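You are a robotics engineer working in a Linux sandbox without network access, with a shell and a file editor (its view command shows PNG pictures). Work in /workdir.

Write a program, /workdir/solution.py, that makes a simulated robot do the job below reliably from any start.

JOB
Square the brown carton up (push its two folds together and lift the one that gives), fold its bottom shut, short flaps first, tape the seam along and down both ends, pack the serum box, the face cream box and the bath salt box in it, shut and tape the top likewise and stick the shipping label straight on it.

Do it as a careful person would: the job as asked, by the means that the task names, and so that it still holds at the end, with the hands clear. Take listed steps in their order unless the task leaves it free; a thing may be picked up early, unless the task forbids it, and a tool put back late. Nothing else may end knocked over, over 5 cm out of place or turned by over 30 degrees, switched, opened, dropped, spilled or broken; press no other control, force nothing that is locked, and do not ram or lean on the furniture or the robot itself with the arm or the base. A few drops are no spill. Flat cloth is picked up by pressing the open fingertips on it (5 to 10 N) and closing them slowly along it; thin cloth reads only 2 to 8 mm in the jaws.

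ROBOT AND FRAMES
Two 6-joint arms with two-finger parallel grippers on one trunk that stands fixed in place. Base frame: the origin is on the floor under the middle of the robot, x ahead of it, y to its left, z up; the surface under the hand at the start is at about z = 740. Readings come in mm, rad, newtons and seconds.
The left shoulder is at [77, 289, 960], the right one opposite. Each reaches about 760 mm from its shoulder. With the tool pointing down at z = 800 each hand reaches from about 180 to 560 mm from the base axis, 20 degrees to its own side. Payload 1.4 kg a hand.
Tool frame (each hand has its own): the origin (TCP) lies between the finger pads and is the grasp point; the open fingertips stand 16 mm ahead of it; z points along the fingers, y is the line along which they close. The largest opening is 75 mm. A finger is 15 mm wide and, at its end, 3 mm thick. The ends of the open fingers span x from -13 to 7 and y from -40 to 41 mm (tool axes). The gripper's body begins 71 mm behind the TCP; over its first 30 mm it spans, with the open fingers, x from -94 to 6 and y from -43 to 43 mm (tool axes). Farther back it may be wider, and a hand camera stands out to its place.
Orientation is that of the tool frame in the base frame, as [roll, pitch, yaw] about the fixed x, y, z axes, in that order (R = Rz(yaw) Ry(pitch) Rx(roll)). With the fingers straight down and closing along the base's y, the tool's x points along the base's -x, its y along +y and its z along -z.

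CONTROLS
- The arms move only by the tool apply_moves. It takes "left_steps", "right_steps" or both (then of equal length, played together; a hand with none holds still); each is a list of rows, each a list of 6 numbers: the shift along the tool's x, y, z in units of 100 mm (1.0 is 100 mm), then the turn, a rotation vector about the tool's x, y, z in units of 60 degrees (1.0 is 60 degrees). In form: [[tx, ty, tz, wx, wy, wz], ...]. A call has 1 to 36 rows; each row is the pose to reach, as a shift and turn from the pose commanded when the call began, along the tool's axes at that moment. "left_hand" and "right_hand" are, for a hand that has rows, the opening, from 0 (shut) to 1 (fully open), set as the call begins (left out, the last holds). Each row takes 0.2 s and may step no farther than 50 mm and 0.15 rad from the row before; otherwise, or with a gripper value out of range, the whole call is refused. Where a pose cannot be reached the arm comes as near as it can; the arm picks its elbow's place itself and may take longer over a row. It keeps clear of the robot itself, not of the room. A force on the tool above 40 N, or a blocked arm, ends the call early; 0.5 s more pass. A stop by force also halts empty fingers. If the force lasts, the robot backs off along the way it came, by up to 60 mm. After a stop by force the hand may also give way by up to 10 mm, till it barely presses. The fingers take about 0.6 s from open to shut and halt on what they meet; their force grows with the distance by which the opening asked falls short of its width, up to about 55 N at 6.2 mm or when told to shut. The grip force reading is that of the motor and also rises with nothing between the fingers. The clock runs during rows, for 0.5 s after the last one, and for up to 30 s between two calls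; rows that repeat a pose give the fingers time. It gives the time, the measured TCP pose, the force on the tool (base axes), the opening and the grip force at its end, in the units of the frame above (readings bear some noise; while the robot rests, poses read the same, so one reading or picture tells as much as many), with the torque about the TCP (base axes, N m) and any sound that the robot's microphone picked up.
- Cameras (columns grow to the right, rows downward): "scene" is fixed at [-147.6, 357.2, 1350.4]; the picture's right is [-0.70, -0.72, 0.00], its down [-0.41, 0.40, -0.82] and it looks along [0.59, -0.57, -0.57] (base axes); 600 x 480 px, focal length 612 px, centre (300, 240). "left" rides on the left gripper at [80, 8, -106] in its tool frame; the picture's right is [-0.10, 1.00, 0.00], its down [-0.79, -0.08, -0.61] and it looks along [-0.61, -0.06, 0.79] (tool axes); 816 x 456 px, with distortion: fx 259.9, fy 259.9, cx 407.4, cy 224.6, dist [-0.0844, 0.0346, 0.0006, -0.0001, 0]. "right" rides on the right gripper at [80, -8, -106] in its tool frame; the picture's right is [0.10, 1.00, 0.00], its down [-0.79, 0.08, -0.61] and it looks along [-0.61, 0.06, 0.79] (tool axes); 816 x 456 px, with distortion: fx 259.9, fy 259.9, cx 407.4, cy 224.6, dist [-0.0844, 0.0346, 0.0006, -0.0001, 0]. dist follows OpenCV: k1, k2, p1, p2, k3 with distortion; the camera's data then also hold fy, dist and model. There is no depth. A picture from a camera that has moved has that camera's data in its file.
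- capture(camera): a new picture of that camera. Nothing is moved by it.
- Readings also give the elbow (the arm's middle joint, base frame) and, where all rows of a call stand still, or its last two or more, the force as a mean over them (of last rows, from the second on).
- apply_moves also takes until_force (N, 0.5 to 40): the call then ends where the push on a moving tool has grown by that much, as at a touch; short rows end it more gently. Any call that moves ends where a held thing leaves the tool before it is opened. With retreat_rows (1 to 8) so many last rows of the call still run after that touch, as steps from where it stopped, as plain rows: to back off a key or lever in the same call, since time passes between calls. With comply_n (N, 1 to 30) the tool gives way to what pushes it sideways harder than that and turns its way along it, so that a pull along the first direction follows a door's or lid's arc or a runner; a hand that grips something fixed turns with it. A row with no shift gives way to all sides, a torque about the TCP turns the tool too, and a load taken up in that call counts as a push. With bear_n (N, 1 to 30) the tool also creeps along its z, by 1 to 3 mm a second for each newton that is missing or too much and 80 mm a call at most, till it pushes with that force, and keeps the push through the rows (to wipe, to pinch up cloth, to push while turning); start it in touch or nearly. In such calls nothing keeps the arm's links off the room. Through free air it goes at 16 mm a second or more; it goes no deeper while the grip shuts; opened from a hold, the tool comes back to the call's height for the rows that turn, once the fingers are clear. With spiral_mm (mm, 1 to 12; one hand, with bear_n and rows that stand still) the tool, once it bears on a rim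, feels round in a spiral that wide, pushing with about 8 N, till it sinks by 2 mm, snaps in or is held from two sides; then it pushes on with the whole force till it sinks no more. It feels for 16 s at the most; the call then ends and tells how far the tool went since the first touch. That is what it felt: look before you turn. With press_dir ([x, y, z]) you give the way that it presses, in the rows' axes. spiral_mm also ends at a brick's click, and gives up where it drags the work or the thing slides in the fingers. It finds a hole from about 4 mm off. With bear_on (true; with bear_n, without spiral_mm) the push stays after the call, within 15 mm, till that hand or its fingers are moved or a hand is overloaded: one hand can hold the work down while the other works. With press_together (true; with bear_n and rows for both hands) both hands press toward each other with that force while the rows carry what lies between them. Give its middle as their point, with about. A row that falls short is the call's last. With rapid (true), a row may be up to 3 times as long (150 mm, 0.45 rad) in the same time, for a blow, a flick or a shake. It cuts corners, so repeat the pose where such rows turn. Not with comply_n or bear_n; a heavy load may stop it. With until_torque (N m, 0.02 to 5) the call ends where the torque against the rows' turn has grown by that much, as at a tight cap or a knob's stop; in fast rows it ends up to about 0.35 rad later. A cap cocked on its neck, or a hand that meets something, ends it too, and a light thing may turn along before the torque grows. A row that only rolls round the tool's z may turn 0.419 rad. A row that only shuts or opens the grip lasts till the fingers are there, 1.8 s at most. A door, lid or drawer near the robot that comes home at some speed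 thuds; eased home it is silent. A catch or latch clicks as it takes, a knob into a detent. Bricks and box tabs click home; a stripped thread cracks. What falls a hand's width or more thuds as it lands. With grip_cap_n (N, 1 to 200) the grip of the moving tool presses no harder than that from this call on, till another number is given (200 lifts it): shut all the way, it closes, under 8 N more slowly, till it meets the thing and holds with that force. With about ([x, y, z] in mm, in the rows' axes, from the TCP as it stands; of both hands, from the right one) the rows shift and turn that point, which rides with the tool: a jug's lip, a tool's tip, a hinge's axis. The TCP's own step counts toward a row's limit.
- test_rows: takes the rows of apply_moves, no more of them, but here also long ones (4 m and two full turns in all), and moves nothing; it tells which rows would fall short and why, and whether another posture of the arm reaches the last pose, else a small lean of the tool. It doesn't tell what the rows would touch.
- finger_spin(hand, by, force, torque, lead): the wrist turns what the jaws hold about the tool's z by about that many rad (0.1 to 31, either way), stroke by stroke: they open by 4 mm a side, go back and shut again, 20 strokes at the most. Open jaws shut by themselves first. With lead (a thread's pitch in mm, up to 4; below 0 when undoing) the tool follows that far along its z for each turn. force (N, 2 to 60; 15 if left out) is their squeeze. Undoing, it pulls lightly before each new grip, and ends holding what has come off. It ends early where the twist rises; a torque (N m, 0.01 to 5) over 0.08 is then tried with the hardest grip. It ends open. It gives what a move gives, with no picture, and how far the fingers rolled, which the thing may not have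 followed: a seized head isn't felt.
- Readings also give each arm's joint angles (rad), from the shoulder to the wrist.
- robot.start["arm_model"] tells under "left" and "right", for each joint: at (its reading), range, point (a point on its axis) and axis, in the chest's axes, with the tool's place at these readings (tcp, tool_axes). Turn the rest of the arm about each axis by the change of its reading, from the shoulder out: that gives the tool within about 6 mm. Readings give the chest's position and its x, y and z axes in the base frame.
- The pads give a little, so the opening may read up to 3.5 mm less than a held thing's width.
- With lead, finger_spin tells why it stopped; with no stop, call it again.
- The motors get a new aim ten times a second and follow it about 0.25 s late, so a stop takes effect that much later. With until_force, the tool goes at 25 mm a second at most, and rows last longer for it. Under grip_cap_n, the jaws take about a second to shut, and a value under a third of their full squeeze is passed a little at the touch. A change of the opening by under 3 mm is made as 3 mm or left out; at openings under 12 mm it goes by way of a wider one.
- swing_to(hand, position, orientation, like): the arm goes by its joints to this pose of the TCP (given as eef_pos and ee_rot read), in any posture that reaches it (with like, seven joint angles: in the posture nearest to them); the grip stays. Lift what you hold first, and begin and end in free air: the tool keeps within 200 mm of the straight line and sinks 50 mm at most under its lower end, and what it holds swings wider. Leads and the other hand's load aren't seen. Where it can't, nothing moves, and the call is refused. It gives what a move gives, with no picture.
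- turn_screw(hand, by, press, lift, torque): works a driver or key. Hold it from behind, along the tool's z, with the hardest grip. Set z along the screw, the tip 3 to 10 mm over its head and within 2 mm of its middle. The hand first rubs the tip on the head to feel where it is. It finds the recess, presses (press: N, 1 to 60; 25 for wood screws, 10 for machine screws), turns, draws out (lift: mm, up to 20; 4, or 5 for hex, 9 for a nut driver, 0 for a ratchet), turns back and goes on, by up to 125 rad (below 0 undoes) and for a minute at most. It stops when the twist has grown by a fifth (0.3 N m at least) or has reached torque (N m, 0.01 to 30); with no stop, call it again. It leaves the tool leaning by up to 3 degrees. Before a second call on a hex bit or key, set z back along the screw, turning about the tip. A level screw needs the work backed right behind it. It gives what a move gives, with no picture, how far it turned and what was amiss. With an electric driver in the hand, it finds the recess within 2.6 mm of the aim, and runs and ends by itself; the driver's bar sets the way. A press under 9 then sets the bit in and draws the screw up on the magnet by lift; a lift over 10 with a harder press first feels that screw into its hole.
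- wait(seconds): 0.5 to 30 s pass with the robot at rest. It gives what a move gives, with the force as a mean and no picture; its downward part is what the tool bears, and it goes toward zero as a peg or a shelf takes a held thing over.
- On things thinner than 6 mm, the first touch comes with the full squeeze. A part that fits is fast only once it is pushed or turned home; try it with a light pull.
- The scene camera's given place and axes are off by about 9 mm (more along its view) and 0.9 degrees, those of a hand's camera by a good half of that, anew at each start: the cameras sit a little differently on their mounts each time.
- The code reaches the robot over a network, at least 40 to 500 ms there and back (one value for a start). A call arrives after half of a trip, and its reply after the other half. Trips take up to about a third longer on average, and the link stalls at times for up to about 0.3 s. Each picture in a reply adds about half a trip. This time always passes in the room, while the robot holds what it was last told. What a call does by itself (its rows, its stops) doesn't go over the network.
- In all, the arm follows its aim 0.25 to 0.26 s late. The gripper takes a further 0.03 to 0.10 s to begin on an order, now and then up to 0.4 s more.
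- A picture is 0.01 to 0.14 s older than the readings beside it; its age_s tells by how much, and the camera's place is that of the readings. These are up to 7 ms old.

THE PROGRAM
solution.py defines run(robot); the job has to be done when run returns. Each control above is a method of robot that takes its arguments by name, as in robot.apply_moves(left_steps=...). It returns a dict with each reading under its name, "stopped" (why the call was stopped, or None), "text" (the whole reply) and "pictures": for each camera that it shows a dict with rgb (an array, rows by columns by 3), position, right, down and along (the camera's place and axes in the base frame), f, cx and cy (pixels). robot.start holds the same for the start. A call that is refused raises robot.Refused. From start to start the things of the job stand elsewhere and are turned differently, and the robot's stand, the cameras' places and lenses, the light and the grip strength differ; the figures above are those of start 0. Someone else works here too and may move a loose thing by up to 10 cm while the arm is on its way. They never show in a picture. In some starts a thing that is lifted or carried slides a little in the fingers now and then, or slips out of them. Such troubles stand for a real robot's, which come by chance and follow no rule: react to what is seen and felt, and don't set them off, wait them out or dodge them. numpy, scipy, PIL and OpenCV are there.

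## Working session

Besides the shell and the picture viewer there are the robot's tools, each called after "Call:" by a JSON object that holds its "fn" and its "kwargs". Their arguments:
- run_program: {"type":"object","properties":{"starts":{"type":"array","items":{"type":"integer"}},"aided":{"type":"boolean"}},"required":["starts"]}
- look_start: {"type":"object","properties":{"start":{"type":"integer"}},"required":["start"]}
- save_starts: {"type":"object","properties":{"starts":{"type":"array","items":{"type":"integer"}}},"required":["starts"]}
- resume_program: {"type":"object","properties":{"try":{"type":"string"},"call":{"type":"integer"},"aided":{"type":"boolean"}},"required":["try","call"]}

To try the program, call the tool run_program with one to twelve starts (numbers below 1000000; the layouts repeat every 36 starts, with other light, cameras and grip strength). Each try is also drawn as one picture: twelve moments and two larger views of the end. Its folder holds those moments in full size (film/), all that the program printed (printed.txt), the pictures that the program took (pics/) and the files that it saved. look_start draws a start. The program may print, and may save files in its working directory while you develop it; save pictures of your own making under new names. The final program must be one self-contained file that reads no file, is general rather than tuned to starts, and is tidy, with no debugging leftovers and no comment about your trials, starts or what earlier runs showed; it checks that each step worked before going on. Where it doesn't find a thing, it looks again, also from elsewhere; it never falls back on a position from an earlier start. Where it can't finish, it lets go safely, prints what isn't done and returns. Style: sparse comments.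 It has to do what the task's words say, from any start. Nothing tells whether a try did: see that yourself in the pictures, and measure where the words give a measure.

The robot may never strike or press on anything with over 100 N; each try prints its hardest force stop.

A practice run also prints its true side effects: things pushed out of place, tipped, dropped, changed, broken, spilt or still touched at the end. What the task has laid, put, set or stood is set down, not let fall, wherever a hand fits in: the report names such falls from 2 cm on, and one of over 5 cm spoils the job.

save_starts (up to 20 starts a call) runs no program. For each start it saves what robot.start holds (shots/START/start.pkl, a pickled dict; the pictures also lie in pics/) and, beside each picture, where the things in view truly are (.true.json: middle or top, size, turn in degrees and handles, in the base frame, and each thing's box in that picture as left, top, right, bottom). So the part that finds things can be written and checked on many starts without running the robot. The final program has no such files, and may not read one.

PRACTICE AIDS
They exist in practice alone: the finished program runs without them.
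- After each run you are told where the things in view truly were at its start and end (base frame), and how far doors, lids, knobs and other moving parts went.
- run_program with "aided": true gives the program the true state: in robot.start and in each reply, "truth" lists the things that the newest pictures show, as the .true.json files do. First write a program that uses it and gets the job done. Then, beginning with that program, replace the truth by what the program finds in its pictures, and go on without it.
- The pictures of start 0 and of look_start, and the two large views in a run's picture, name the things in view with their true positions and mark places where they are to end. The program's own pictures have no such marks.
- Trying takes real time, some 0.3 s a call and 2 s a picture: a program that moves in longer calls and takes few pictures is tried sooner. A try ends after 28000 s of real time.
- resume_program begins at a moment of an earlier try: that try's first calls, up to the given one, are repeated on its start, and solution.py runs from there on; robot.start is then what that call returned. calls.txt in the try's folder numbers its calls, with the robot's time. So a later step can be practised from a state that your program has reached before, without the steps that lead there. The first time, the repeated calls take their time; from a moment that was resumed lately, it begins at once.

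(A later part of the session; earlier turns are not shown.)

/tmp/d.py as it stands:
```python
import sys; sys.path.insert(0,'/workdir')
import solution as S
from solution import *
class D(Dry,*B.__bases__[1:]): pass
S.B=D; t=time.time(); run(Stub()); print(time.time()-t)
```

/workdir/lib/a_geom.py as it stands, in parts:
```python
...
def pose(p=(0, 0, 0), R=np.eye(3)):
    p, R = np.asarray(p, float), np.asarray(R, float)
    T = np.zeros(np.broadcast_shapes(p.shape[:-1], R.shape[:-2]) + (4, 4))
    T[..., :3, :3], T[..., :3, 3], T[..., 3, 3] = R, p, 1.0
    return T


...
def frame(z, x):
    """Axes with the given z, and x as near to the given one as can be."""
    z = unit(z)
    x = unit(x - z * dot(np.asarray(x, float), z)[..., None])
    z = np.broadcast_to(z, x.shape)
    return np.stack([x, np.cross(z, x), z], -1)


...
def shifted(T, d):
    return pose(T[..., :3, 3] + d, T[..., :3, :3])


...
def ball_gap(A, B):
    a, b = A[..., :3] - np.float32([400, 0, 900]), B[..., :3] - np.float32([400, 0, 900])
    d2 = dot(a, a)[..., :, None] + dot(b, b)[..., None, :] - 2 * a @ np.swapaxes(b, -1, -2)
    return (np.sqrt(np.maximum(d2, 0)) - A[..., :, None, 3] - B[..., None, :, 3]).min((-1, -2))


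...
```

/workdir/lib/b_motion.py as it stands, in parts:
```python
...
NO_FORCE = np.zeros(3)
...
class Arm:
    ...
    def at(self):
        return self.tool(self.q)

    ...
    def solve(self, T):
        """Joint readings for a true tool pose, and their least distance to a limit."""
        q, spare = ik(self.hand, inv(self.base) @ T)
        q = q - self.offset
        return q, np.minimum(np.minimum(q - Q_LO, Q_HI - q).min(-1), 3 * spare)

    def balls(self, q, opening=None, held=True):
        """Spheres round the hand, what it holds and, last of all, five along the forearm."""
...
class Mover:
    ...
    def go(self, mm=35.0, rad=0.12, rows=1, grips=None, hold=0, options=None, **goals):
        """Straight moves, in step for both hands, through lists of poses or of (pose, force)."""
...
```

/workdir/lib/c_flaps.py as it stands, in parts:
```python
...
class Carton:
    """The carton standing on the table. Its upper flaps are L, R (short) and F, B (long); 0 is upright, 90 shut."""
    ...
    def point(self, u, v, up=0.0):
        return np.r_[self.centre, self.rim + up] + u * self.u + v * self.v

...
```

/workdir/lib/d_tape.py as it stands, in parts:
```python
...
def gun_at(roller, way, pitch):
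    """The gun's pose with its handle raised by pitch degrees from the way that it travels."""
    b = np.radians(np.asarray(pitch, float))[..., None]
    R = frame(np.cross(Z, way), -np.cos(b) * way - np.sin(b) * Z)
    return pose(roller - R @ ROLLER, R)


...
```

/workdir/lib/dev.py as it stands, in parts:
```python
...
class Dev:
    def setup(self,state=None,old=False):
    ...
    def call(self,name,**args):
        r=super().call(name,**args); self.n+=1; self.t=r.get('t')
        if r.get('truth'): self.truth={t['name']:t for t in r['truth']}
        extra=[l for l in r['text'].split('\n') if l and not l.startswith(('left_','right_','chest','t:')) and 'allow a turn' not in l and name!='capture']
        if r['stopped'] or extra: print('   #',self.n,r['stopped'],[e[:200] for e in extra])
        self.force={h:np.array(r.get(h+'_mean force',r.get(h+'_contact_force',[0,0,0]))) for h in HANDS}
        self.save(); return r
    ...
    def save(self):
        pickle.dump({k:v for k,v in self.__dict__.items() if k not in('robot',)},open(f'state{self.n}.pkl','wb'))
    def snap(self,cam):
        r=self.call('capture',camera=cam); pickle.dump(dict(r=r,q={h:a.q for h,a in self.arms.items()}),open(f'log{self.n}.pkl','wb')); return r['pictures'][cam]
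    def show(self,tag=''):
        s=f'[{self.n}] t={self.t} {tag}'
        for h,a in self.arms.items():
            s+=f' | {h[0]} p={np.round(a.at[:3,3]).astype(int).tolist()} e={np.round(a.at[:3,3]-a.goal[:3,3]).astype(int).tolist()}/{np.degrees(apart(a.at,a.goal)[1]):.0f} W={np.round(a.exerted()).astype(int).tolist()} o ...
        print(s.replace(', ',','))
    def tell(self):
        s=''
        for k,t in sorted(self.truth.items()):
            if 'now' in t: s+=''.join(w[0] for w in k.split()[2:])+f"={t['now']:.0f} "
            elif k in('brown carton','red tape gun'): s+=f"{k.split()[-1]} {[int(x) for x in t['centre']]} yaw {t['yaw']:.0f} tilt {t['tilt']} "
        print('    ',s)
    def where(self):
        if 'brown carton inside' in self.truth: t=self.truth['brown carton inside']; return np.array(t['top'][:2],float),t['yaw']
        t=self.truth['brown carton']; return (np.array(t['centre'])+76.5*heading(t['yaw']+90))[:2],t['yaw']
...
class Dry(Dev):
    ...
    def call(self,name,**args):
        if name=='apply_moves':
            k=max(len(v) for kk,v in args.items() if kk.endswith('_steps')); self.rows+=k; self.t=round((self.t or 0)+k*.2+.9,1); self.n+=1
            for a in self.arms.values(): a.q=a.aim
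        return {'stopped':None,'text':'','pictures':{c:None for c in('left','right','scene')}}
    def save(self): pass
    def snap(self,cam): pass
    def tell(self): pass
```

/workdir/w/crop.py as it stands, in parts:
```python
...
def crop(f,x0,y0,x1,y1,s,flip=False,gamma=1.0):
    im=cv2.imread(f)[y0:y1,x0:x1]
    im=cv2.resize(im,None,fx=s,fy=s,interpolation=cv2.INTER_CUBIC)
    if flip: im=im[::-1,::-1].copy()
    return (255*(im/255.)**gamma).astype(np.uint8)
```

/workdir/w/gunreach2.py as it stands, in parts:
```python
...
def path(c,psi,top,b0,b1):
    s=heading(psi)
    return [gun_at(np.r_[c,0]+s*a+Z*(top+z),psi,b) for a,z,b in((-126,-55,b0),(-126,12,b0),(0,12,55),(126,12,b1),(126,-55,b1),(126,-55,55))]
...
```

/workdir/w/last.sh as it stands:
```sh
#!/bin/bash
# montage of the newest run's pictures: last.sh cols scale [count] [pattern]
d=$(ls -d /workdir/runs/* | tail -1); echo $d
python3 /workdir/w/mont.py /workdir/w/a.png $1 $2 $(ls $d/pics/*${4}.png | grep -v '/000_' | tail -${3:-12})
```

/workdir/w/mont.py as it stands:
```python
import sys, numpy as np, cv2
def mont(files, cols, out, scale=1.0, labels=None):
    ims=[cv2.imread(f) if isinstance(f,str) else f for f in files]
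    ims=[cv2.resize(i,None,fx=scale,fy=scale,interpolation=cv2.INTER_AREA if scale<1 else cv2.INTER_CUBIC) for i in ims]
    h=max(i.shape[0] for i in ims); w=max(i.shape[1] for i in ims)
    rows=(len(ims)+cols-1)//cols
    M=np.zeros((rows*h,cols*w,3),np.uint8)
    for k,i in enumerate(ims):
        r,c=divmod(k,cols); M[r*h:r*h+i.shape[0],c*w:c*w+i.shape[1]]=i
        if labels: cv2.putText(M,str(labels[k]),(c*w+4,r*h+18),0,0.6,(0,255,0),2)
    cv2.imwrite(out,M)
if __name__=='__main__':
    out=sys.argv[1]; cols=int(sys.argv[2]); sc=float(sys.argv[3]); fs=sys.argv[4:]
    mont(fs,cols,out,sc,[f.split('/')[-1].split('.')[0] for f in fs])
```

Call:
{"fn": "resume_program", "kwargs": {"try": "052_start19", "call": 151, "aided": true}}

```text
start 19: the program ran to its end; ended at 313 s after 13 calls; force stops 0; side effects: carton back bottom is still touched; carton front bottom is still touched; tape gun is still touched; picture: runs/053_start19/film.png
truly, at the start (base frame, mm): brown carton middle [385.0, -148.0, 742.0], turned -75.0 degrees; serum box middle [257.0, 189.0, 759.0], turned 96.0 degrees; brown carton inside top [342.0, -159.0, 818.0], turned -75.0 degrees; face cream box middle [382.0, 232.0, 760.0], turned -85.0 degrees; bath salt box middle [360.0, 64.0, 756.0], turned 33.0 degrees; shipping label middle [539.0, 130.0, 815.0], turned -88.0 degrees; brown carton left bottom flap middle [294.0, -136.0, 748.0], turned to 0.0 degrees (shut 90.0, open 0.0); brown carton front bottom flap middle [299.0, -171.0, 742.0], turned to 0.0 degrees (shut 90.0, open 0.0); brown carton left wall middle [375.0, -114.0, 748.0], turned to 2.0 degrees (shut 90.0, open 0.0); brown carton left top flap middle [457.0, -91.0, 748.0], turned to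 0.0 degrees (shut 90.0, open 0.0); brown carton back bottom flap middle [339.0, -316.0, 751.0], turned to 0.0 degrees (shut 90.0, open 0.0); brown carton front top flap middle [470.0, -124.0, 742.0], turned to 0.0 degrees (shut 90.0, open 0.0); brown carton back wall middle [424.0, -292.0, 751.0], turned to 178.0 degrees (shut 90.0, open 0.0); brown carton right bottom flap middle [352.0, -348.0, 744.0], turned to -0.0 degrees (shut 90.0, open 0.0); brown carton back top flap middle [510.0, -269.0, 751.0], turned to 0.0 degrees (shut 90.0, open 0.0); red tape gun middle [435.0, -466.0, 769.0], turned 4.0 degrees
truly, at the end (base frame, mm): brown carton middle [350.0, -167.0, 867.0], turned -61.0 degrees; serum box middle [257.0, 189.0, 759.0], turned 96.0 degrees; brown carton inside top [417.0, -130.0, 911.0], turned -61.0 degrees; face cream box middle [382.0, 232.0, 760.0], turned -85.0 degrees; bath salt box middle [360.0, 64.0, 756.0], turned 33.0 degrees; shipping label middle [539.0, 130.0, 815.0], turned -88.0 degrees; brown carton left bottom flap middle [382.0, -69.0, 911.0], turned to 93.6 degrees (shut 90.0, open 0.0); brown carton front bottom flap middle [384.0, -148.0, 917.0], turned to 90.4 degrees (shut 90.0, open 0.0); red tape gun middle [496.0, -275.0, 1060.0], turned -60.0 degrees; brown carton left wall middle [365.0, -35.0, 866.0], turned to 87.4 degrees (shut 90.0, open 0.0); brown carton back bottom flap middle [454.0, -117.0, 917.0], turned to 90.3 degrees (shut 90.0, open 0.0); brown carton back wall middle [488.0, -98.0, 866.0], turned to 92.6 degrees (shut 90.0, open 0.0); brown carton right bottom flap middle [456.0, -196.0, 913.0], turned to 90.9 degrees (shut 90.0, open 0.0); brown carton left top flap middle [365.0, -36.0, 781.0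], turned to 1.2 degrees (shut 90.0, open 0.0); brown carton front top flap middle [350.0, -167.0, 778.0], turned to -0.3 degrees (shut 90.0, open 0.0); brown carton right wall middle [473.0, -230.0, 867.0], turned to 87.4 degrees (shut 90.0, open 0.0)
truly, parts that move: brown carton left bottom flap turns from 90 (shut) to 0 (open) degrees: 0 at the start, 0 to 93.7 on the way, 93.6 at the end; brown carton front bottom flap turns from 90 (shut) to 0 (open) degrees: 0 at the start, -3.4 to 90.4 on the way, 90.4 at the end; brown carton left wall turns from 90 (shut) to 0 (open) degrees: 2 at the start, 2 to 92.4 on the way, 87.4 at the end; brown carton left top flap turns from 90 (shut) to 0 (open) degrees: 0 at the start, 0 to 1.2 on the way, 1.2 at the end; brown carton back bottom flap turns from 90 (shut) to 0 (open) degrees: 0 at the start, -2.8 to 90.3 on the way, 90.3 at the end; brown carton front top flap turns from 90 (shut) to 0 (open) degrees: 0 at the start, -0.5 to 0.7 on the way, -0.3 at the end; brown carton back wall turns from 90 (shut) to 0 (open) degrees: 178 at the start, 87.6 to 178 on the way, 92.6 at the end; brown carton right bottom flap turns from 90 (shut) to 0 (open) degrees: -0 at the start, -0 to 91.1 on the way, 90.9 at the end
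[155] t=300.0 gun | l p=[377,-77,933] e=[-6,2,-4]/1 W=[0,0,-14] o=24.5 | r p=[376,-611,852] e=[1,1,0]/1 W=[0,0,0] o=21.7
(160, -50, 85) 0.94
(125.5, -50, 85) 0.87
(125.5, 0, 85) 1.05
(110, 15, 85) 1.09
(0, 15, 85) 0.99
[156] t=305.6 near | l p=[377,-76,932] e=[-6,2,-4]/1 W=[0,0,-13] o=24.5 | r p=[512,-284,1072] e=[3,-4,7]/2 W=[-1,0,-1] o=21.7
     carton [350, -167, 866] yaw -61 tilt 90 bbf=90 bw=93 fbf=90 ftf=-0 lbf=94 ltf=1 lw=87 rbf=91 rw=87 gun [517, -305, 1019] yaw -51 tilt 91 
   # 159 None ['heard: rip']
[159] t=309.3 touch | l p=[377,-76,932] e=[-6,2,-4]/1 W=[0,0,-13] o=24.5 | r p=[493,-249,1074] e=[0,1,9]/2 W=[-2,4,-2] o=21.7
     carton [350, -167, 866] yaw -61 tilt 90 bbf=90 bw=93 fbf=90 ftf=-0 lbf=94 ltf=1 lw=87 rbf=91 rw=87 gun [498, -274, 1021] yaw -50 tilt 91 
   # 162 None ['heard: rip']
[162] t=312.3 up | l p=[377,-76,932] e=[-6,2,-4]/1 W=[0,0,-13] o=24.5 | r p=[494,-251,1112] e=[1,0,3]/1 W=[-3,4,0] o=21.7
     carton [350, -167, 867] yaw -61 tilt 90 bbf=90 bw=93 fbf=90 ftf=-0 lbf=94 ltf=1 lw=87 rbf=91 rw=87 gun [496, -275, 1060] yaw -60 tilt 90
```

```bash
cd /workdir; bash w/last.sh 2 0.9 6
```

```text
/workdir/runs/053_start19
```

View /workdir/w/a.png

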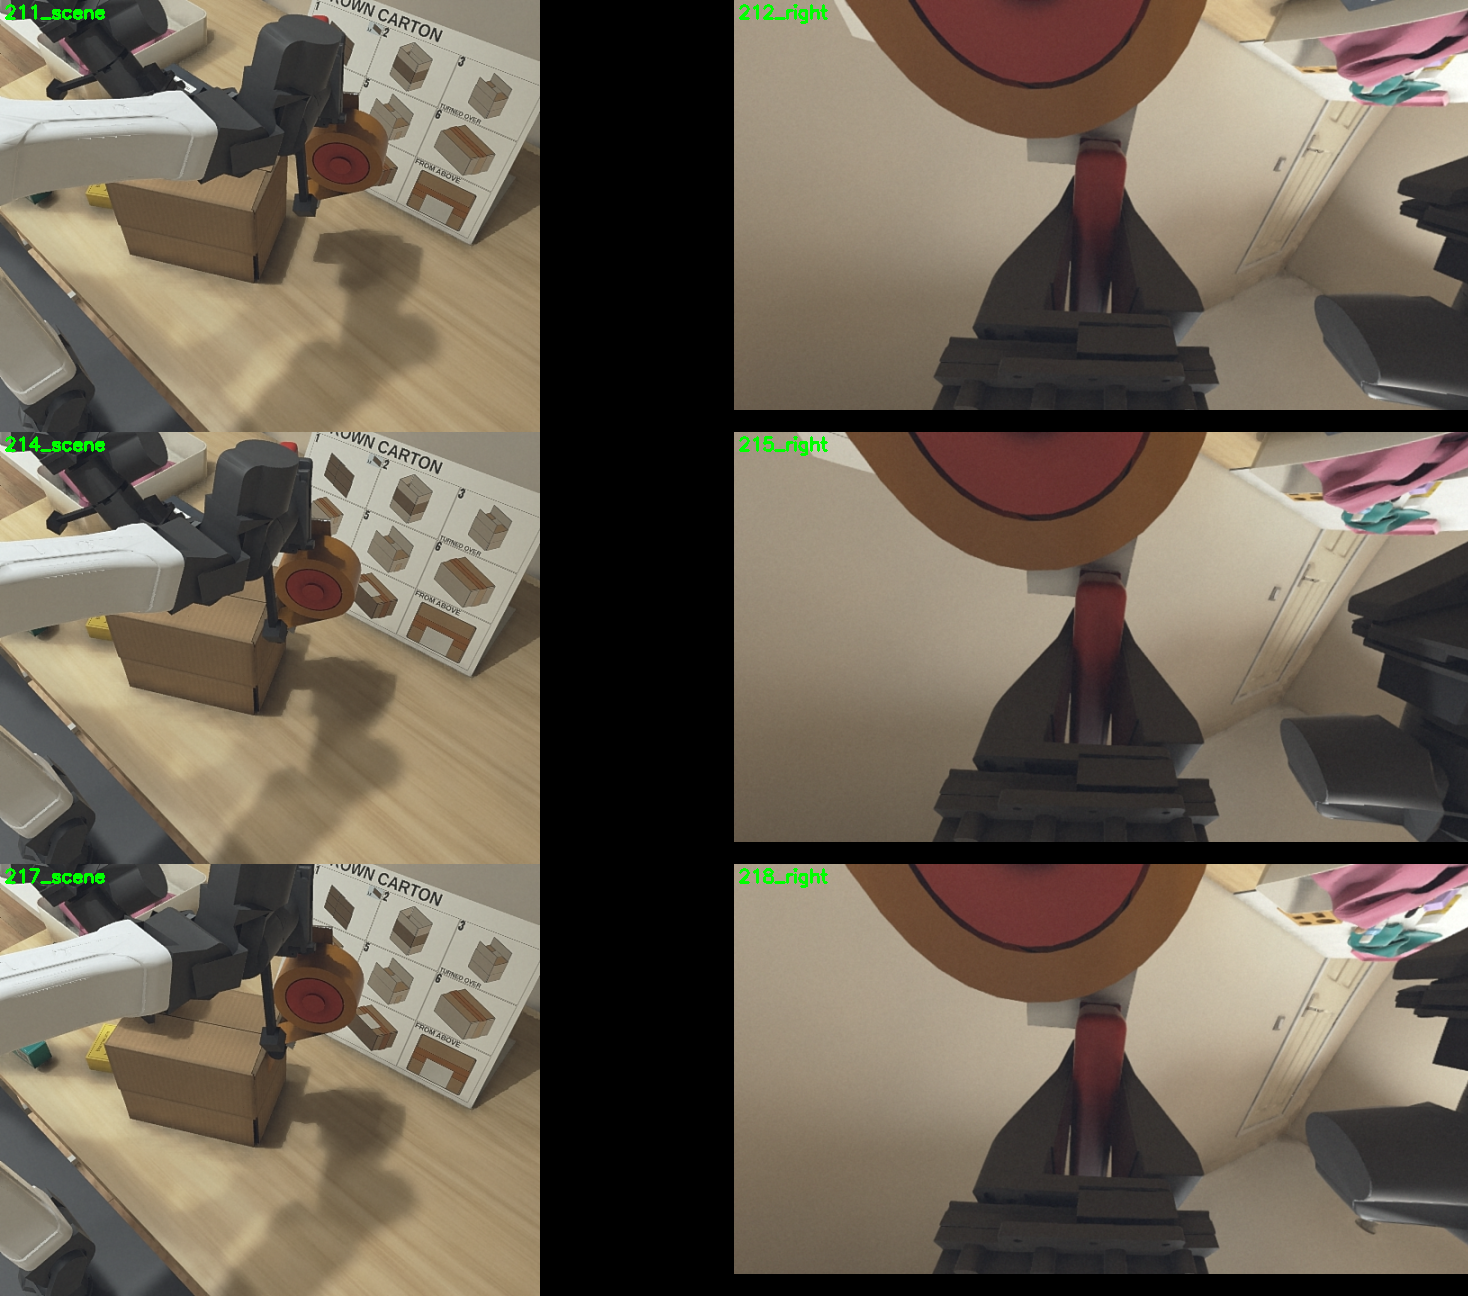

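```bash
cd /workdir
tail -2 runs/053_start19/calls.txt
cat > solution.py <<'E'
import sys; sys.path.insert(0,'/workdir/lib')
from dev import *
from d_tape import *
class B(Dev,Taper):
    def roller(s,c):
        d=put(s.right.at,s.right.lever)-c.point(0,0); print('     roller u,v,up',round(d@c.u),round(d@c.v),round(d[2]))
def run(robot):
    b=B(robot).setup('053_start19/state164')
    c=Carton(*b.where(),916); c.angle.update(R=91,L=94,F=90,B=90)
    P=lambda u,up,beta: gun_at(c.point(u,0,up),-c.u,beta)@b.grasp
    b.go(mm=8,right=[(P(125,3,85),-4*c.u),(P(120,11,85),-3*c.u-2*Z),(P(111,15,85),-2*c.u-6*Z),(P(90,15,85),-2*c.u-7*Z)]); b.show('corner'); b.roller(c); b.snap('scene'); b.tell()
    b.go(mm=15,right=[(P(-5,15,85),-2*c.u-7*Z)]); b.show('mid'); b.roller(c); b.snap('scene'); b.snap('left'); b.tell()
    L=b.left.goal
    b.go(mm=12,left=[shifted(L,10*Z-5*c.u),shifted(L,50*Z-40*c.u)]); b.show('left off'); b.snap('left'); b.tell()
    b.go(left=[shifted(L,60*Z-200*c.u+80*c.v)]); b.snap('scene'); b.snap('left'); b.tell()
    b.go(mm=15,right=[(P(-100,15,60),-2*c.u-7*Z)]); b.show('end'); b.roller(c); b.snap('scene'); b.snap('left'); b.tell()
E
python /tmp/d.py
```

```text
163 312.6 s capture
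164 313.1 s capture
[165] t=2.7 corner | l p=[383,-79,936] e=[0,0,0]/0 W=[0,0,-14] o=24.5 | r p=[475,-220,1130] e=[0,0,0]/0 W=[-1,2,-7] o=21.7Traceback (most recent call last):
  File "/tmp/d.py", line 5, in <module>
    S.B=D; t=time.time(); run(Stub()); print(time.time()-t)
                          ~~~^^^^^^^^
  File "/workdir/solution.py", line 11, in run
    b.go(mm=8,right=[(P(125,3,85),-4*c.u),(P(120,11,85),-3*c.u-2*Z),(P(111,15,85),-2*c.u-6*Z),(P(90,15,85),-2*c.u-7*Z)]); b.show('corner'); b.roller(c); b.snap('scene'); b.tell()
                                                                                                                                            ^^^^^^^^
AttributeError: 'D' object has no attribute 'roller'
```

Call:
{"fn": "resume_program", "kwargs": {"try": "053_start19", "call": 164, "aided": true}}

```text
start 19: the program ran to its end; ended at 329 s after 13 calls; force stops 0; side effects: tape gun is still touched; picture: runs/054_start19/film.png
truly, at the start (base frame, mm): brown carton middle [385.0, -148.0, 742.0], turned -75.0 degrees; serum box middle [257.0, 189.0, 759.0], turned 96.0 degrees; brown carton inside top [342.0, -159.0, 818.0], turned -75.0 degrees; face cream box middle [382.0, 232.0, 760.0], turned -85.0 degrees; bath salt box middle [360.0, 64.0, 756.0], turned 33.0 degrees; shipping label middle [539.0, 130.0, 815.0], turned -88.0 degrees; brown carton left bottom flap middle [294.0, -136.0, 748.0], turned to 0.0 degrees (shut 90.0, open 0.0); brown carton front bottom flap middle [299.0, -171.0, 742.0], turned to 0.0 degrees (shut 90.0, open 0.0); brown carton left wall middle [375.0, -114.0, 748.0], turned to 2.0 degrees (shut 90.0, open 0.0); brown carton left top flap middle [457.0, -91.0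, 748.0], turned to 0.0 degrees (shut 90.0, open 0.0); brown carton back bottom flap middle [339.0, -316.0, 751.0], turned to 0.0 degrees (shut 90.0, open 0.0); brown carton front top flap middle [470.0, -124.0, 742.0], turned to 0.0 degrees (shut 90.0, open 0.0); brown carton back wall middle [424.0, -292.0, 751.0], turned to 178.0 degrees (shut 90.0, open 0.0); brown carton right bottom flap middle [352.0, -348.0, 744.0], turned to -0.0 degrees (shut 90.0, open 0.0); brown carton back top flap middle [510.0, -269.0, 751.0], turned to 0.0 degrees (shut 90.0, open 0.0); red tape gun middle [435.0, -466.0, 769.0], turned 4.0 degrees
truly, at the end (base frame, mm): brown carton middle [337.0, -130.0, 866.0], turned -64.0 degrees; serum box middle [257.0, 189.0, 759.0], turned 96.0 degrees; brown carton inside top [406.0, -96.0, 911.0], turned -64.0 degrees; face cream box middle [382.0, 232.0, 760.0], turned -85.0 degrees; bath salt box middle [360.0, 64.0, 756.0], turned 33.0 degrees; shipping label middle [539.0, 130.0, 815.0], turned -88.0 degrees; red tape gun middle [352.0, -4.0, 1080.0], turned -56.0 degrees; brown carton left wall middle [359.0, 2.0, 866.0], turned to 87.4 degrees (shut 90.0, open 0.0); brown carton left bottom flap middle [374.0, -33.0, 911.0], turned to 93.6 degrees (shut 90.0, open 0.0); brown carton front bottom flap middle [372.0, -113.0, 917.0], turned to 90.4 degrees (shut 90.0, open 0.0); brown carton back bottom flap middle [444.0, -85.0, 917.0], turned to 90.3 degrees (shut 90.0, open 0.0); brown carton left top flap middle [360.0, 1.0, 782.0], turned to 1.2 degrees (shut 90.0, open 0.0); brown carton back wall middle [478.0, -69.0, 866.0], turned to 92.6 degrees (shut 90.0, open 0.0); brown carton right bottom flap middle [441.0, -165.0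, 913.0], turned to 90.9 degrees (shut 90.0, open 0.0); label feeder middle [565.0, 131.0, 777.0], turned -88.0 degrees; brown carton back top flap middle [477.0, -69.0, 778.0], turned to 2.1 degrees (shut 90.0, open 0.0)
truly, parts that move: brown carton left bottom flap turns from 90 (shut) to 0 (open) degrees: 0 at the start, 0 to 93.7 on the way, 93.6 at the end; brown carton front bottom flap turns from 90 (shut) to 0 (open) degrees: 0 at the start, 0 to 90.4 on the way, 90.4 at the end; brown carton left wall turns from 90 (shut) to 0 (open) degrees: 2 at the start, 2 to 87.4 on the way, 87.4 at the end; brown carton left top flap turns from 90 (shut) to 0 (open) degrees: 0 at the start, 0 to 1.2 on the way, 1.2 at the end; brown carton back bottom flap turns from 90 (shut) to 0 (open) degrees: 0 at the start, 0 to 90.3 on the way, 90.3 at the end; brown carton front top flap turns from 90 (shut) to 0 (open) degrees: 0 at the start, -0.5 to 0 on the way, -0.2 at the end; brown carton back wall turns from 90 (shut) to 0 (open) degrees: 178 at the start, 92.6 to 178 on the way, 92.6 at the end; brown carton right bottom flap turns from 90 (shut) to 0 (open) degrees: -0 at the start, -0 to 90.9 on the way, 90.9 at the end
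   # 165 None ['heard: rip, rip']
[165] t=315.9 corner | l p=[377,-77,932] e=[-6,2,-4]/1 W=[0,0,-13] o=24.5 | r p=[466,-210,1126] e=[-9,10,-3]/4 W=[1,1,-8] o=21.7
     roller u,v,up 66 -7 13
     carton [350, -167, 866] yaw -61 tilt 90 bbf=90 bw=93 fbf=90 ftf=-0 lbf=94 ltf=1 lw=87 rbf=91 rtf=-0 rw=87 gun [466, -229, 1074] yaw -85 tilt 89 
   # 167 None ['heard: rip']
[167] t=318.7 mid | l p=[377,-77,932] e=[-6,2,-4]/1 W=[0,0,-13] o=24.5 | r p=[424,-136,1127] e=[-5,0,-3]/2 W=[1,2,-8] o=21.7
     roller u,v,up -15 -7 13
     carton [350, -167, 866] yaw -61 tilt 90 bbf=90 bw=93 fbf=90 ftf=-0 lbf=94 ltf=1 lw=87 rbf=91 rw=87 gun [425, -159, 1075] yaw -79 tilt 89 
   # 170 None ['left hand out of reach, approached as far as the arm can: row 1 (row 1: the arm would meet the other arm; short by 19.0 mm and 0.052 rad)']
[170] t=320.7 left off | l p=[378,-76,933] e=[0,0,0]/0 W=[0,0,0] o=24.5 | r p=[424,-137,1127] e=[-5,0,-2]/2 W=[1,2,-9] o=21.7
     carton [350, -167, 866] yaw -61 tilt 90 bbf=90 bw=93 fbf=90 ftf=-0 lbf=94 ltf=1 lw=87 rbf=91 rw=87 gun [425, -159, 1075] yaw -79 tilt 89 
     carton [337, -130, 866] yaw -64 tilt 90 bbf=90 btf=2 bw=93 fbf=90 lbf=94 ltf=1 lw=87 rbf=91 rw=87 gun [419, -147, 1074] yaw -93 tilt 89 
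   # 175 None ['heard: rip, rip']
[175] t=327.9 end | l p=[343,153,989] e=[-13,18,-7]/10 W=[3,-7,-1] o=24.1 | r p=[338,32,1121] e=[-3,11,3]/5 W=[-1,0,-6] o=21.7
     roller u,v,up -125 9 14
     carton [337, -130, 866] yaw -64 tilt 90 bbf=90 btf=2 bw=93 fbf=90 lbf=94 ltf=1 lw=87 rbf=91 gun [352, -4, 1080] yaw -56 tilt 91
```

```bash
cd /workdir; bash w/last.sh 3 0.75 9
```

```text
/workdir/runs/054_start19
```

View /workdir/w/a.png

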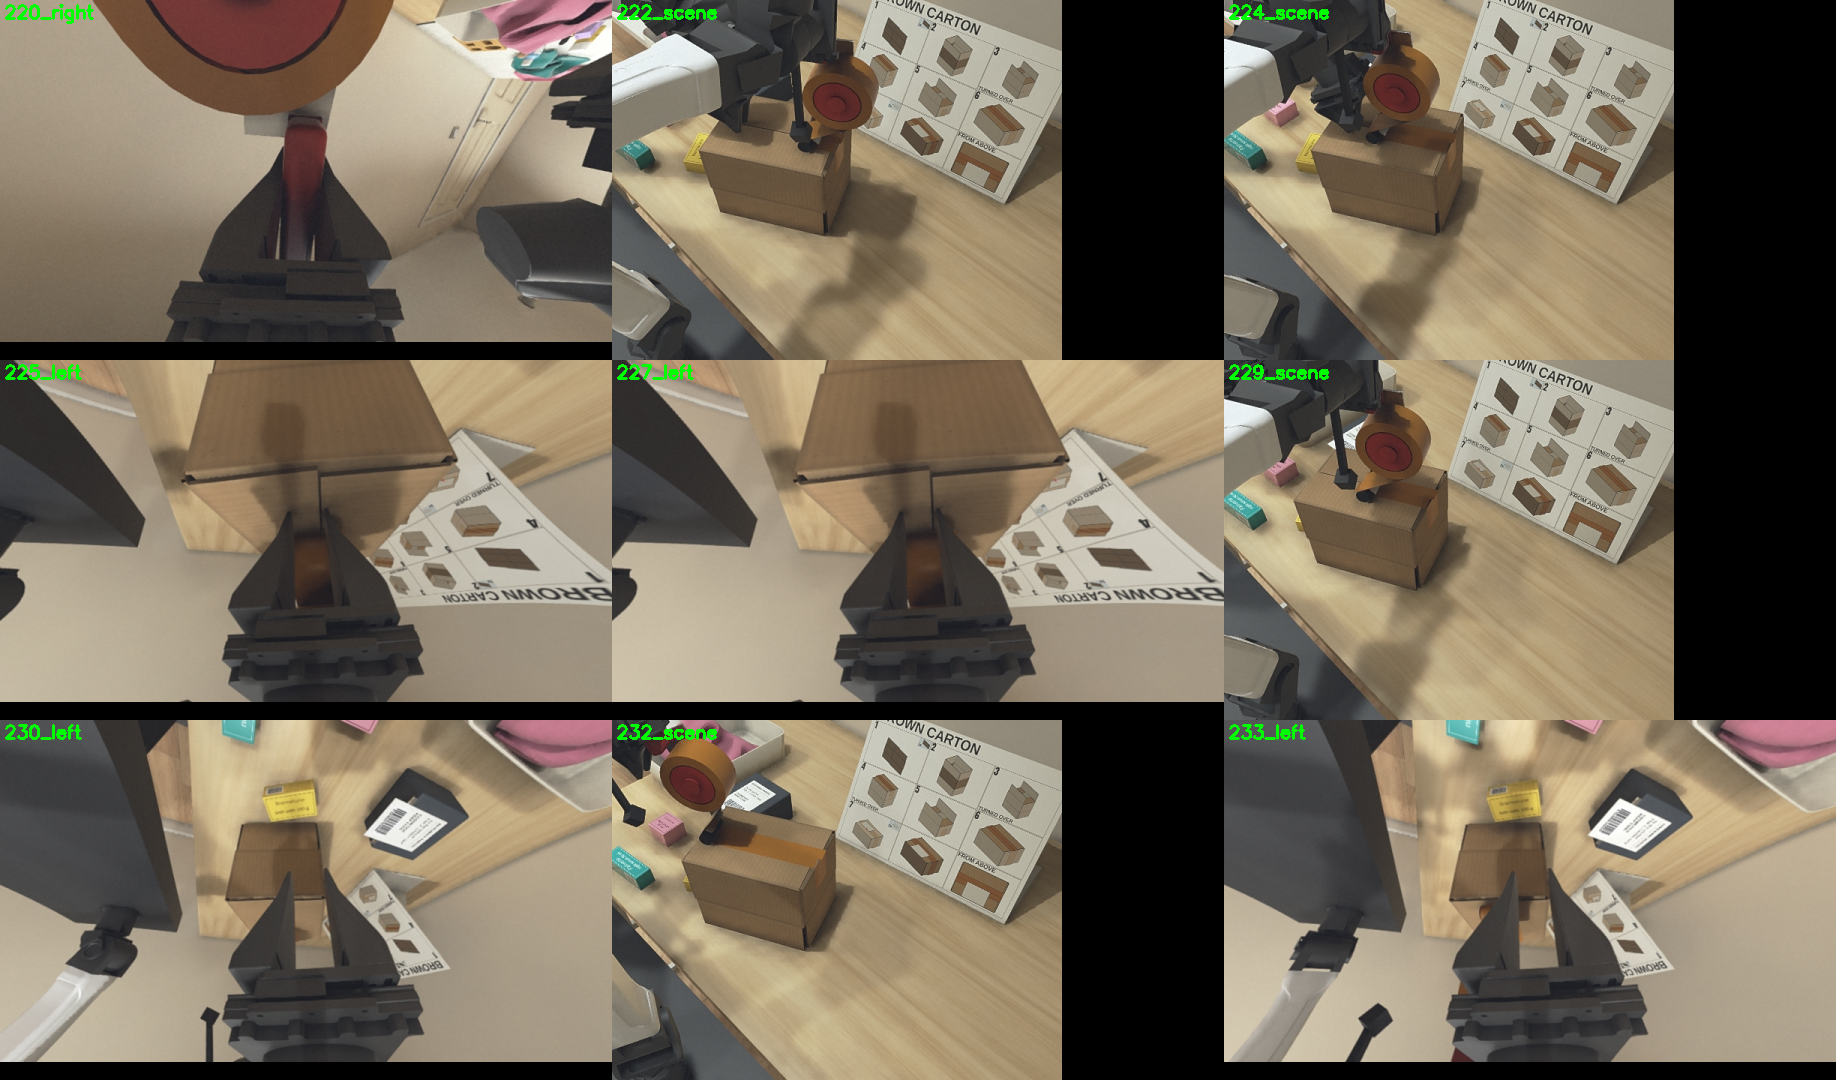

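```bash
cd /workdir; python - <<'E'
from PIL import Image
a=Image.open('runs/054_start19/pics/232_scene.png').crop((90,100,330,330)).resize((960,920),Image.LANCZOS)
b=Image.open('runs/054_start19/pics/224_scene.png').crop((120,80,360,310)).resize((960,920),Image.LANCZOS)
c=Image.new('RGB',(1920,920)); c.paste(b,(0,0)); c.paste(a,(960,0)); c.resize((1440,690)).save('w/a.png')
E
```

```text
(no output)
```

View /workdir/w/a.png

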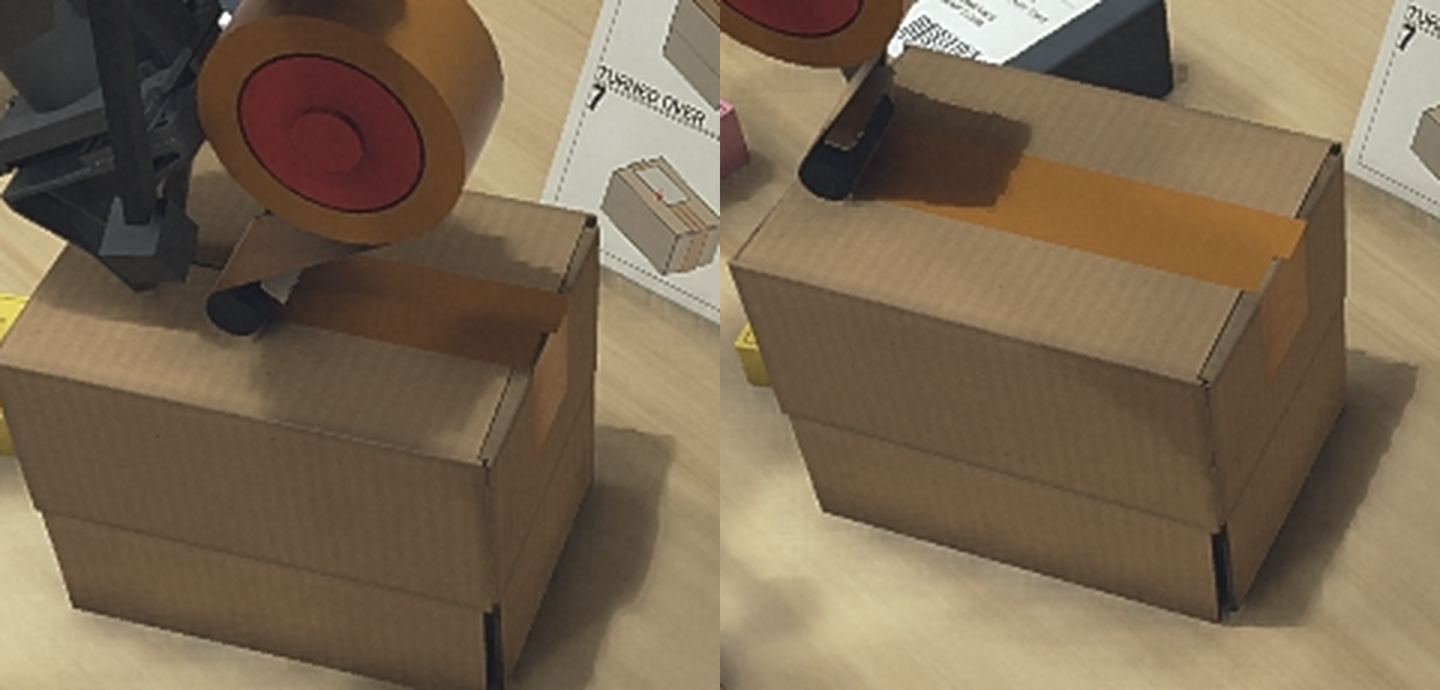

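```bash
cd /workdir
tail -1 runs/054_start19/calls.txt
python - <<'E'
s=open('lib/dev.py').read()
s=s.replace("    def where(self):",'''    def roller(s,c):
        d=put(s.right.at,s.right.lever)-c.point(0,0); G=s.right.at@inv(s.grasp); print('     roller u,v,up',round(d@c.u),round(d@c.v),round(d[2]),'beta',round(np.degrees(np.arctan2(-G[2,0],G[:3,0]@c.u))))
    def swing(s,h,T):
        a=s.arms[h]; q=a.solve(T)[0]; C=fk(h,q)
        s.call('swing_to',hand=h,position=C[:3,3].tolist(),orientation=Rotation.from_matrix(C[:3,:3]).as_euler('xyz').tolist())
        a.command,a.aim,a.push,a.play=C,q,NO_FORCE,np.zeros(6); s.save()
    def where(self):''')
open('lib/dev.py','w').write(s)
E
cat > solution.py <<'E'
import sys; sys.path.insert(0,'/workdir/lib')
from dev import *
from d_tape import *
class B(Dev,Taper): pass
def run(robot):
    b=B(robot).setup('054_start19/state177')
    c=Carton([406,-96],-64,916); c.angle.update(R=91,L=94,F=90,B=90)
    P=lambda u,up,beta: gun_at(c.point(u,0,up),-c.u,beta)@b.grasp
    b.swing('left',pose([500,250,900],frame([-.25,-.7,-.65],Z*1.0+Y*0))) if 0 else b.swing('left',pose([500,240,900],frame([-.1,-.75,-.65],-Z)))
    b.show('left'); b.snap('left')
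    for a in [(-110,15,50),(-125,-5,40),(-125,-55,40),(-125,-55,60),(-125,-55,75)]: print(a,b.right.solve(P(*a))[1].round(2),ball_gap(b.right.balls(b.right.solve(P(*a))[0]),b.left.balls(b.left.aim)).round())
    b.go(mm=8,right=[(P(-105,15,45),-5*Z),(P(-116,13,40),-2*Z),(P(-124,4,35),1*c.u),(P(-125.5,-10,30),1.5*c.u)]); b.show('corner'); b.roller(c); b.snap('left'); b.tell()
    b.go(mm=8,right=[(P(-125.5,-55,30),1.5*c.u)]); b.show('down'); b.roller(c); b.snap('left'); b.snap('scene'); b.tell()
    for beta in (45,60):
        b.go(mm=12,right=[(P(-125.5,-55,beta),1.5*c.u)]); b.show('tilt'); b.roller(c); b.snap('left'); b.tell()
    b.go(mm=12,right=[P(-165,-55,60)]); b.show('away'); b.roller(c); b.snap('left'); b.snap('scene'); b.tell()
E
python /tmp/d.py
```

```text
177 328.7 s capture
[177] t=None left | l p=[343,153,989] e=[-157,-87,89]/46 W=[-9,-11,-32] o=24.1 | r p=[338,32,1121] e=[-3,11,3]/5 W=[-1,0,-6] o=21.7
(-110, 15, 50) 0.5 102.0
(-125, -5, 40) 0.38 52.0
(-125, -55, 40) 0.38 68.0
(-125, -55, 60) 0.58 124.0
(-125, -55, 75) 0.79 187.0
[178] t=5.7 corner | l p=[500,240,900] e=[0,0,0]/0 W=[0,0,0] o=24.1 | r p=[290,158,1033] e=[0,0,0]/0 W=[1,-1,0] o=21.7
     roller u,v,up -125 0 -10 beta 30
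[179] t=7.8 down | l p=[500,240,900] e=[0,0,0]/0 W=[0,0,0] o=24.1 | r p=[290,158,988] e=[0,0,0]/0 W=[1,-1,0] o=21.7
     roller u,v,up -126 0 -55 beta 30
[180] t=9.7 tilt | l p=[500,240,900] e=[0,0,0]/0 W=[0,0,0] o=24.1 | r p=[307,123,1024] e=[0,0,0]/0 W=[1,-1,0] o=21.7
     roller u,v,up -126 0 -55 beta 45
[181] t=11.6 tilt | l p=[500,240,900] e=[0,0,0]/0 W=[0,0,0] o=24.1 | r p=[327,82,1048] e=[0,0,0]/0 W=[1,-1,0] o=21.7
     roller u,v,up -126 0 -55 beta 60
[182] t=13.3 away | l p=[500,240,900] e=[0,0,0]/0 W=[0,0,0] o=24.1 | r p=[310,118,1048] e=[0,0,0]/0 W=[0,0,0] o=21.7
     roller u,v,up -165 0 -55 beta 60
0.08077788352966309
```

Call:
{"fn": "resume_program", "kwargs": {"try": "054_start19", "call": 177, "aided": true}}

```text
start 19: the program ran to its end; ended at 348 s after 14 calls; force stops 0; side effects: tape gun is still touched; picture: runs/055_start19/film.png
truly, at the start (base frame, mm): brown carton middle [385.0, -148.0, 742.0], turned -75.0 degrees; serum box middle [257.0, 189.0, 759.0], turned 96.0 degrees; brown carton inside top [342.0, -159.0, 818.0], turned -75.0 degrees; face cream box middle [382.0, 232.0, 760.0], turned -85.0 degrees; bath salt box middle [360.0, 64.0, 756.0], turned 33.0 degrees; shipping label middle [539.0, 130.0, 815.0], turned -88.0 degrees; brown carton left bottom flap middle [294.0, -136.0, 748.0], turned to 0.0 degrees (shut 90.0, open 0.0); brown carton front bottom flap middle [299.0, -171.0, 742.0], turned to 0.0 degrees (shut 90.0, open 0.0); brown carton left wall middle [375.0, -114.0, 748.0], turned to 2.0 degrees (shut 90.0, open 0.0); brown carton left top flap middle [457.0, -91.0, 748.0], turned to 0.0 degrees (shut 90.0, open 0.0); brown carton back bottom flap middle [339.0, -316.0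, 751.0], turned to 0.0 degrees (shut 90.0, open 0.0); brown carton front top flap middle [470.0, -124.0, 742.0], turned to 0.0 degrees (shut 90.0, open 0.0); brown carton back wall middle [424.0, -292.0, 751.0], turned to 178.0 degrees (shut 90.0, open 0.0); brown carton right bottom flap middle [352.0, -348.0, 744.0], turned to -0.0 degrees (shut 90.0, open 0.0); brown carton back top flap middle [510.0, -269.0, 751.0], turned to 0.0 degrees (shut 90.0, open 0.0); red tape gun middle [435.0, -466.0, 769.0], turned 4.0 degrees
truly, at the end (base frame, mm): brown carton middle [343.0, -144.0, 866.0], turned -63.0 degrees; serum box middle [257.0, 189.0, 759.0], turned 96.0 degrees; brown carton inside top [411.0, -109.0, 911.0], turned -63.0 degrees; face cream box middle [382.0, 232.0, 760.0], turned -85.0 degrees; bath salt box middle [360.0, 64.0, 756.0], turned 33.0 degrees; shipping label middle [539.0, 130.0, 815.0], turned -88.0 degrees; red tape gun middle [322.0, 79.0, 1011.0], turned -63.0 degrees; label feeder middle [565.0, 131.0, 777.0], turned -88.0 degrees; pink pyjama shorts middle [621.0, 384.0, 781.0], its own corners (two of the hem, then the upper outer ends) [[577.0, 399.0, 745.0], [585.0, 288.0, 746.0], [698.0, 284.0, 745.0], [720.0, 413.0, 747.0]], the middle of its top edge [649.0, 318.0, 745.0], 17% lying open; washing basket middle [625.0, 364.0, 780.0], turned -90.0 degrees; brown carton left bottom flap middle [377.0, -47.0, 911.0], turned to 93.6 degrees (shut 90.0, open 0.0); brown carton left wall middle [361.0, -13.0, 866.0], turned to 87.4 degrees (shut 90.0, open 0.0); brown carton front bottom flap middle [377.0, -127.0, 917.0], turned to 90.4 degrees (shut 90.0, open 0.0); brown carton back bottom flap middle [448.0, -97.0, 917.0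], turned to 90.3 degrees (shut 90.0, open 0.0); brown carton left top flap middle [362.0, -13.0, 782.0], turned to 1.2 degrees (shut 90.0, open 0.0); brown carton back wall middle [482.0, -80.0, 866.0], turned to 92.6 degrees (shut 90.0, open 0.0)
truly, parts that move: brown carton left bottom flap turns from 90 (shut) to 0 (open) degrees: 0 at the start, 0 to 93.6 on the way, 93.6 at the end; brown carton front bottom flap turns from 90 (shut) to 0 (open) degrees: 0 at the start, 0 to 90.4 on the way, 90.4 at the end; brown carton left wall turns from 90 (shut) to 0 (open) degrees: 2 at the start, 2 to 87.4 on the way, 87.4 at the end; brown carton left top flap turns from 90 (shut) to 0 (open) degrees: 0 at the start, 0 to 1.2 on the way, 1.2 at the end; brown carton back bottom flap turns from 90 (shut) to 0 (open) degrees: 0 at the start, 0 to 90.3 on the way, 90.3 at the end; brown carton front top flap turns from 90 (shut) to 0 (open) degrees: 0 at the start, -0.4 to 0 on the way, -0.2 at the end; brown carton back wall turns from 90 (shut) to 0 (open) degrees: 178 at the start, 92.6 to 178 on the way, 92.6 at the end; brown carton right bottom flap turns from 90 (shut) to 0 (open) degrees: -0 at the start, -0 to 90.9 on the way, 90.9 at the end
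[178] t=330.4 left | l p=[498,241,901] e=[-2,1,1]/1 W=[0,-1,0] o=24.1 | r p=[337,33,1122] e=[-4,11,4]/5 W=[-1,0,-6] o=21.7
(-110, 15, 50) 0.5 102.0
(-125, -5, 40) 0.38 52.0
(-125, -55, 40) 0.38 68.0
(-125, -55, 60) 0.58 124.0
(-125, -55, 75) 0.79 187.0
   # 180 None ['heard: rip']
[180] t=336.6 corner | l p=[500,242,903] e=[0,2,3]/1 W=[0,-1,-1] o=24.1 | r p=[294,152,1043] e=[4,-6,9]/2 W=[1,-2,-2] o=21.7
     roller u,v,up -115 -2 3 beta 29
     carton [338, -132, 866] yaw -64 tilt 90 bbf=90 bw=93 fbf=90 lbf=94 ltf=1 lw=87 gun [310, 103, 1030] yaw -65 tilt 91 
[182] t=339.1 down | l p=[500,242,903] e=[0,2,3]/1 W=[0,-1,-1] o=24.1 | r p=[292,151,991] e=[2,-7,3]/3 W=[1,-1,-1] o=21.7
     roller u,v,up -114 -5 -46 beta 28
     carton [339, -136, 866] yaw -64 tilt 90 bbf=90 bw=93 fbf=90 lbf=94 ltf=1 lw=87 gun [310, 102, 979] yaw -65 tilt 90 
[185] t=341.9 tilt | l p=[500,241,903] e=[0,1,3]/1 W=[0,-1,-1] o=24.1 | r p=[310,117,1026] e=[3,-7,2]/3 W=[0,-1,-1] o=21.7
     roller u,v,up -112 -3 -48 beta 43
     carton [340, -137, 866] yaw -63 tilt 90 bbf=90 bw=93 fbf=90 lbf=94 ltf=1 lw=87 gun [323, 72, 998] yaw -65 tilt 90 
[187] t=344.3 tilt | l p=[500,241,903] e=[0,1,3]/1 W=[0,-1,-1] o=24.1 | r p=[330,73,1051] e=[4,-9,3]/3 W=[-1,-1,-1] o=21.7
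     roller u,v,up -109 -2 -49 beta 58
     carton [343, -144, 866] yaw -63 tilt 90 bbf=90 bw=93 fbf=90 lbf=94 ltf=1 lw=87 gun [340, 36, 1011] yaw -65 tilt 90 
[189] t=346.4 away | l p=[500,241,903] e=[0,1,3]/1 W=[0,-1,-1] o=24.1 | r p=[310,116,1053] e=[1,-1,5]/1 W=[0,0,-1] o=21.7
     roller u,v,up -166 2 -51 beta 61
     carton [343, -144, 866] yaw -63 tilt 90 bbf=90 bw=93 fbf=90 lbf=94 ltf=1 lw=87 gun [322, 79, 1011] yaw -63 tilt 90
```

```bash
cd /workdir; bash w/last.sh 3 0.75 9
```

```text
/workdir/runs/055_start19
```

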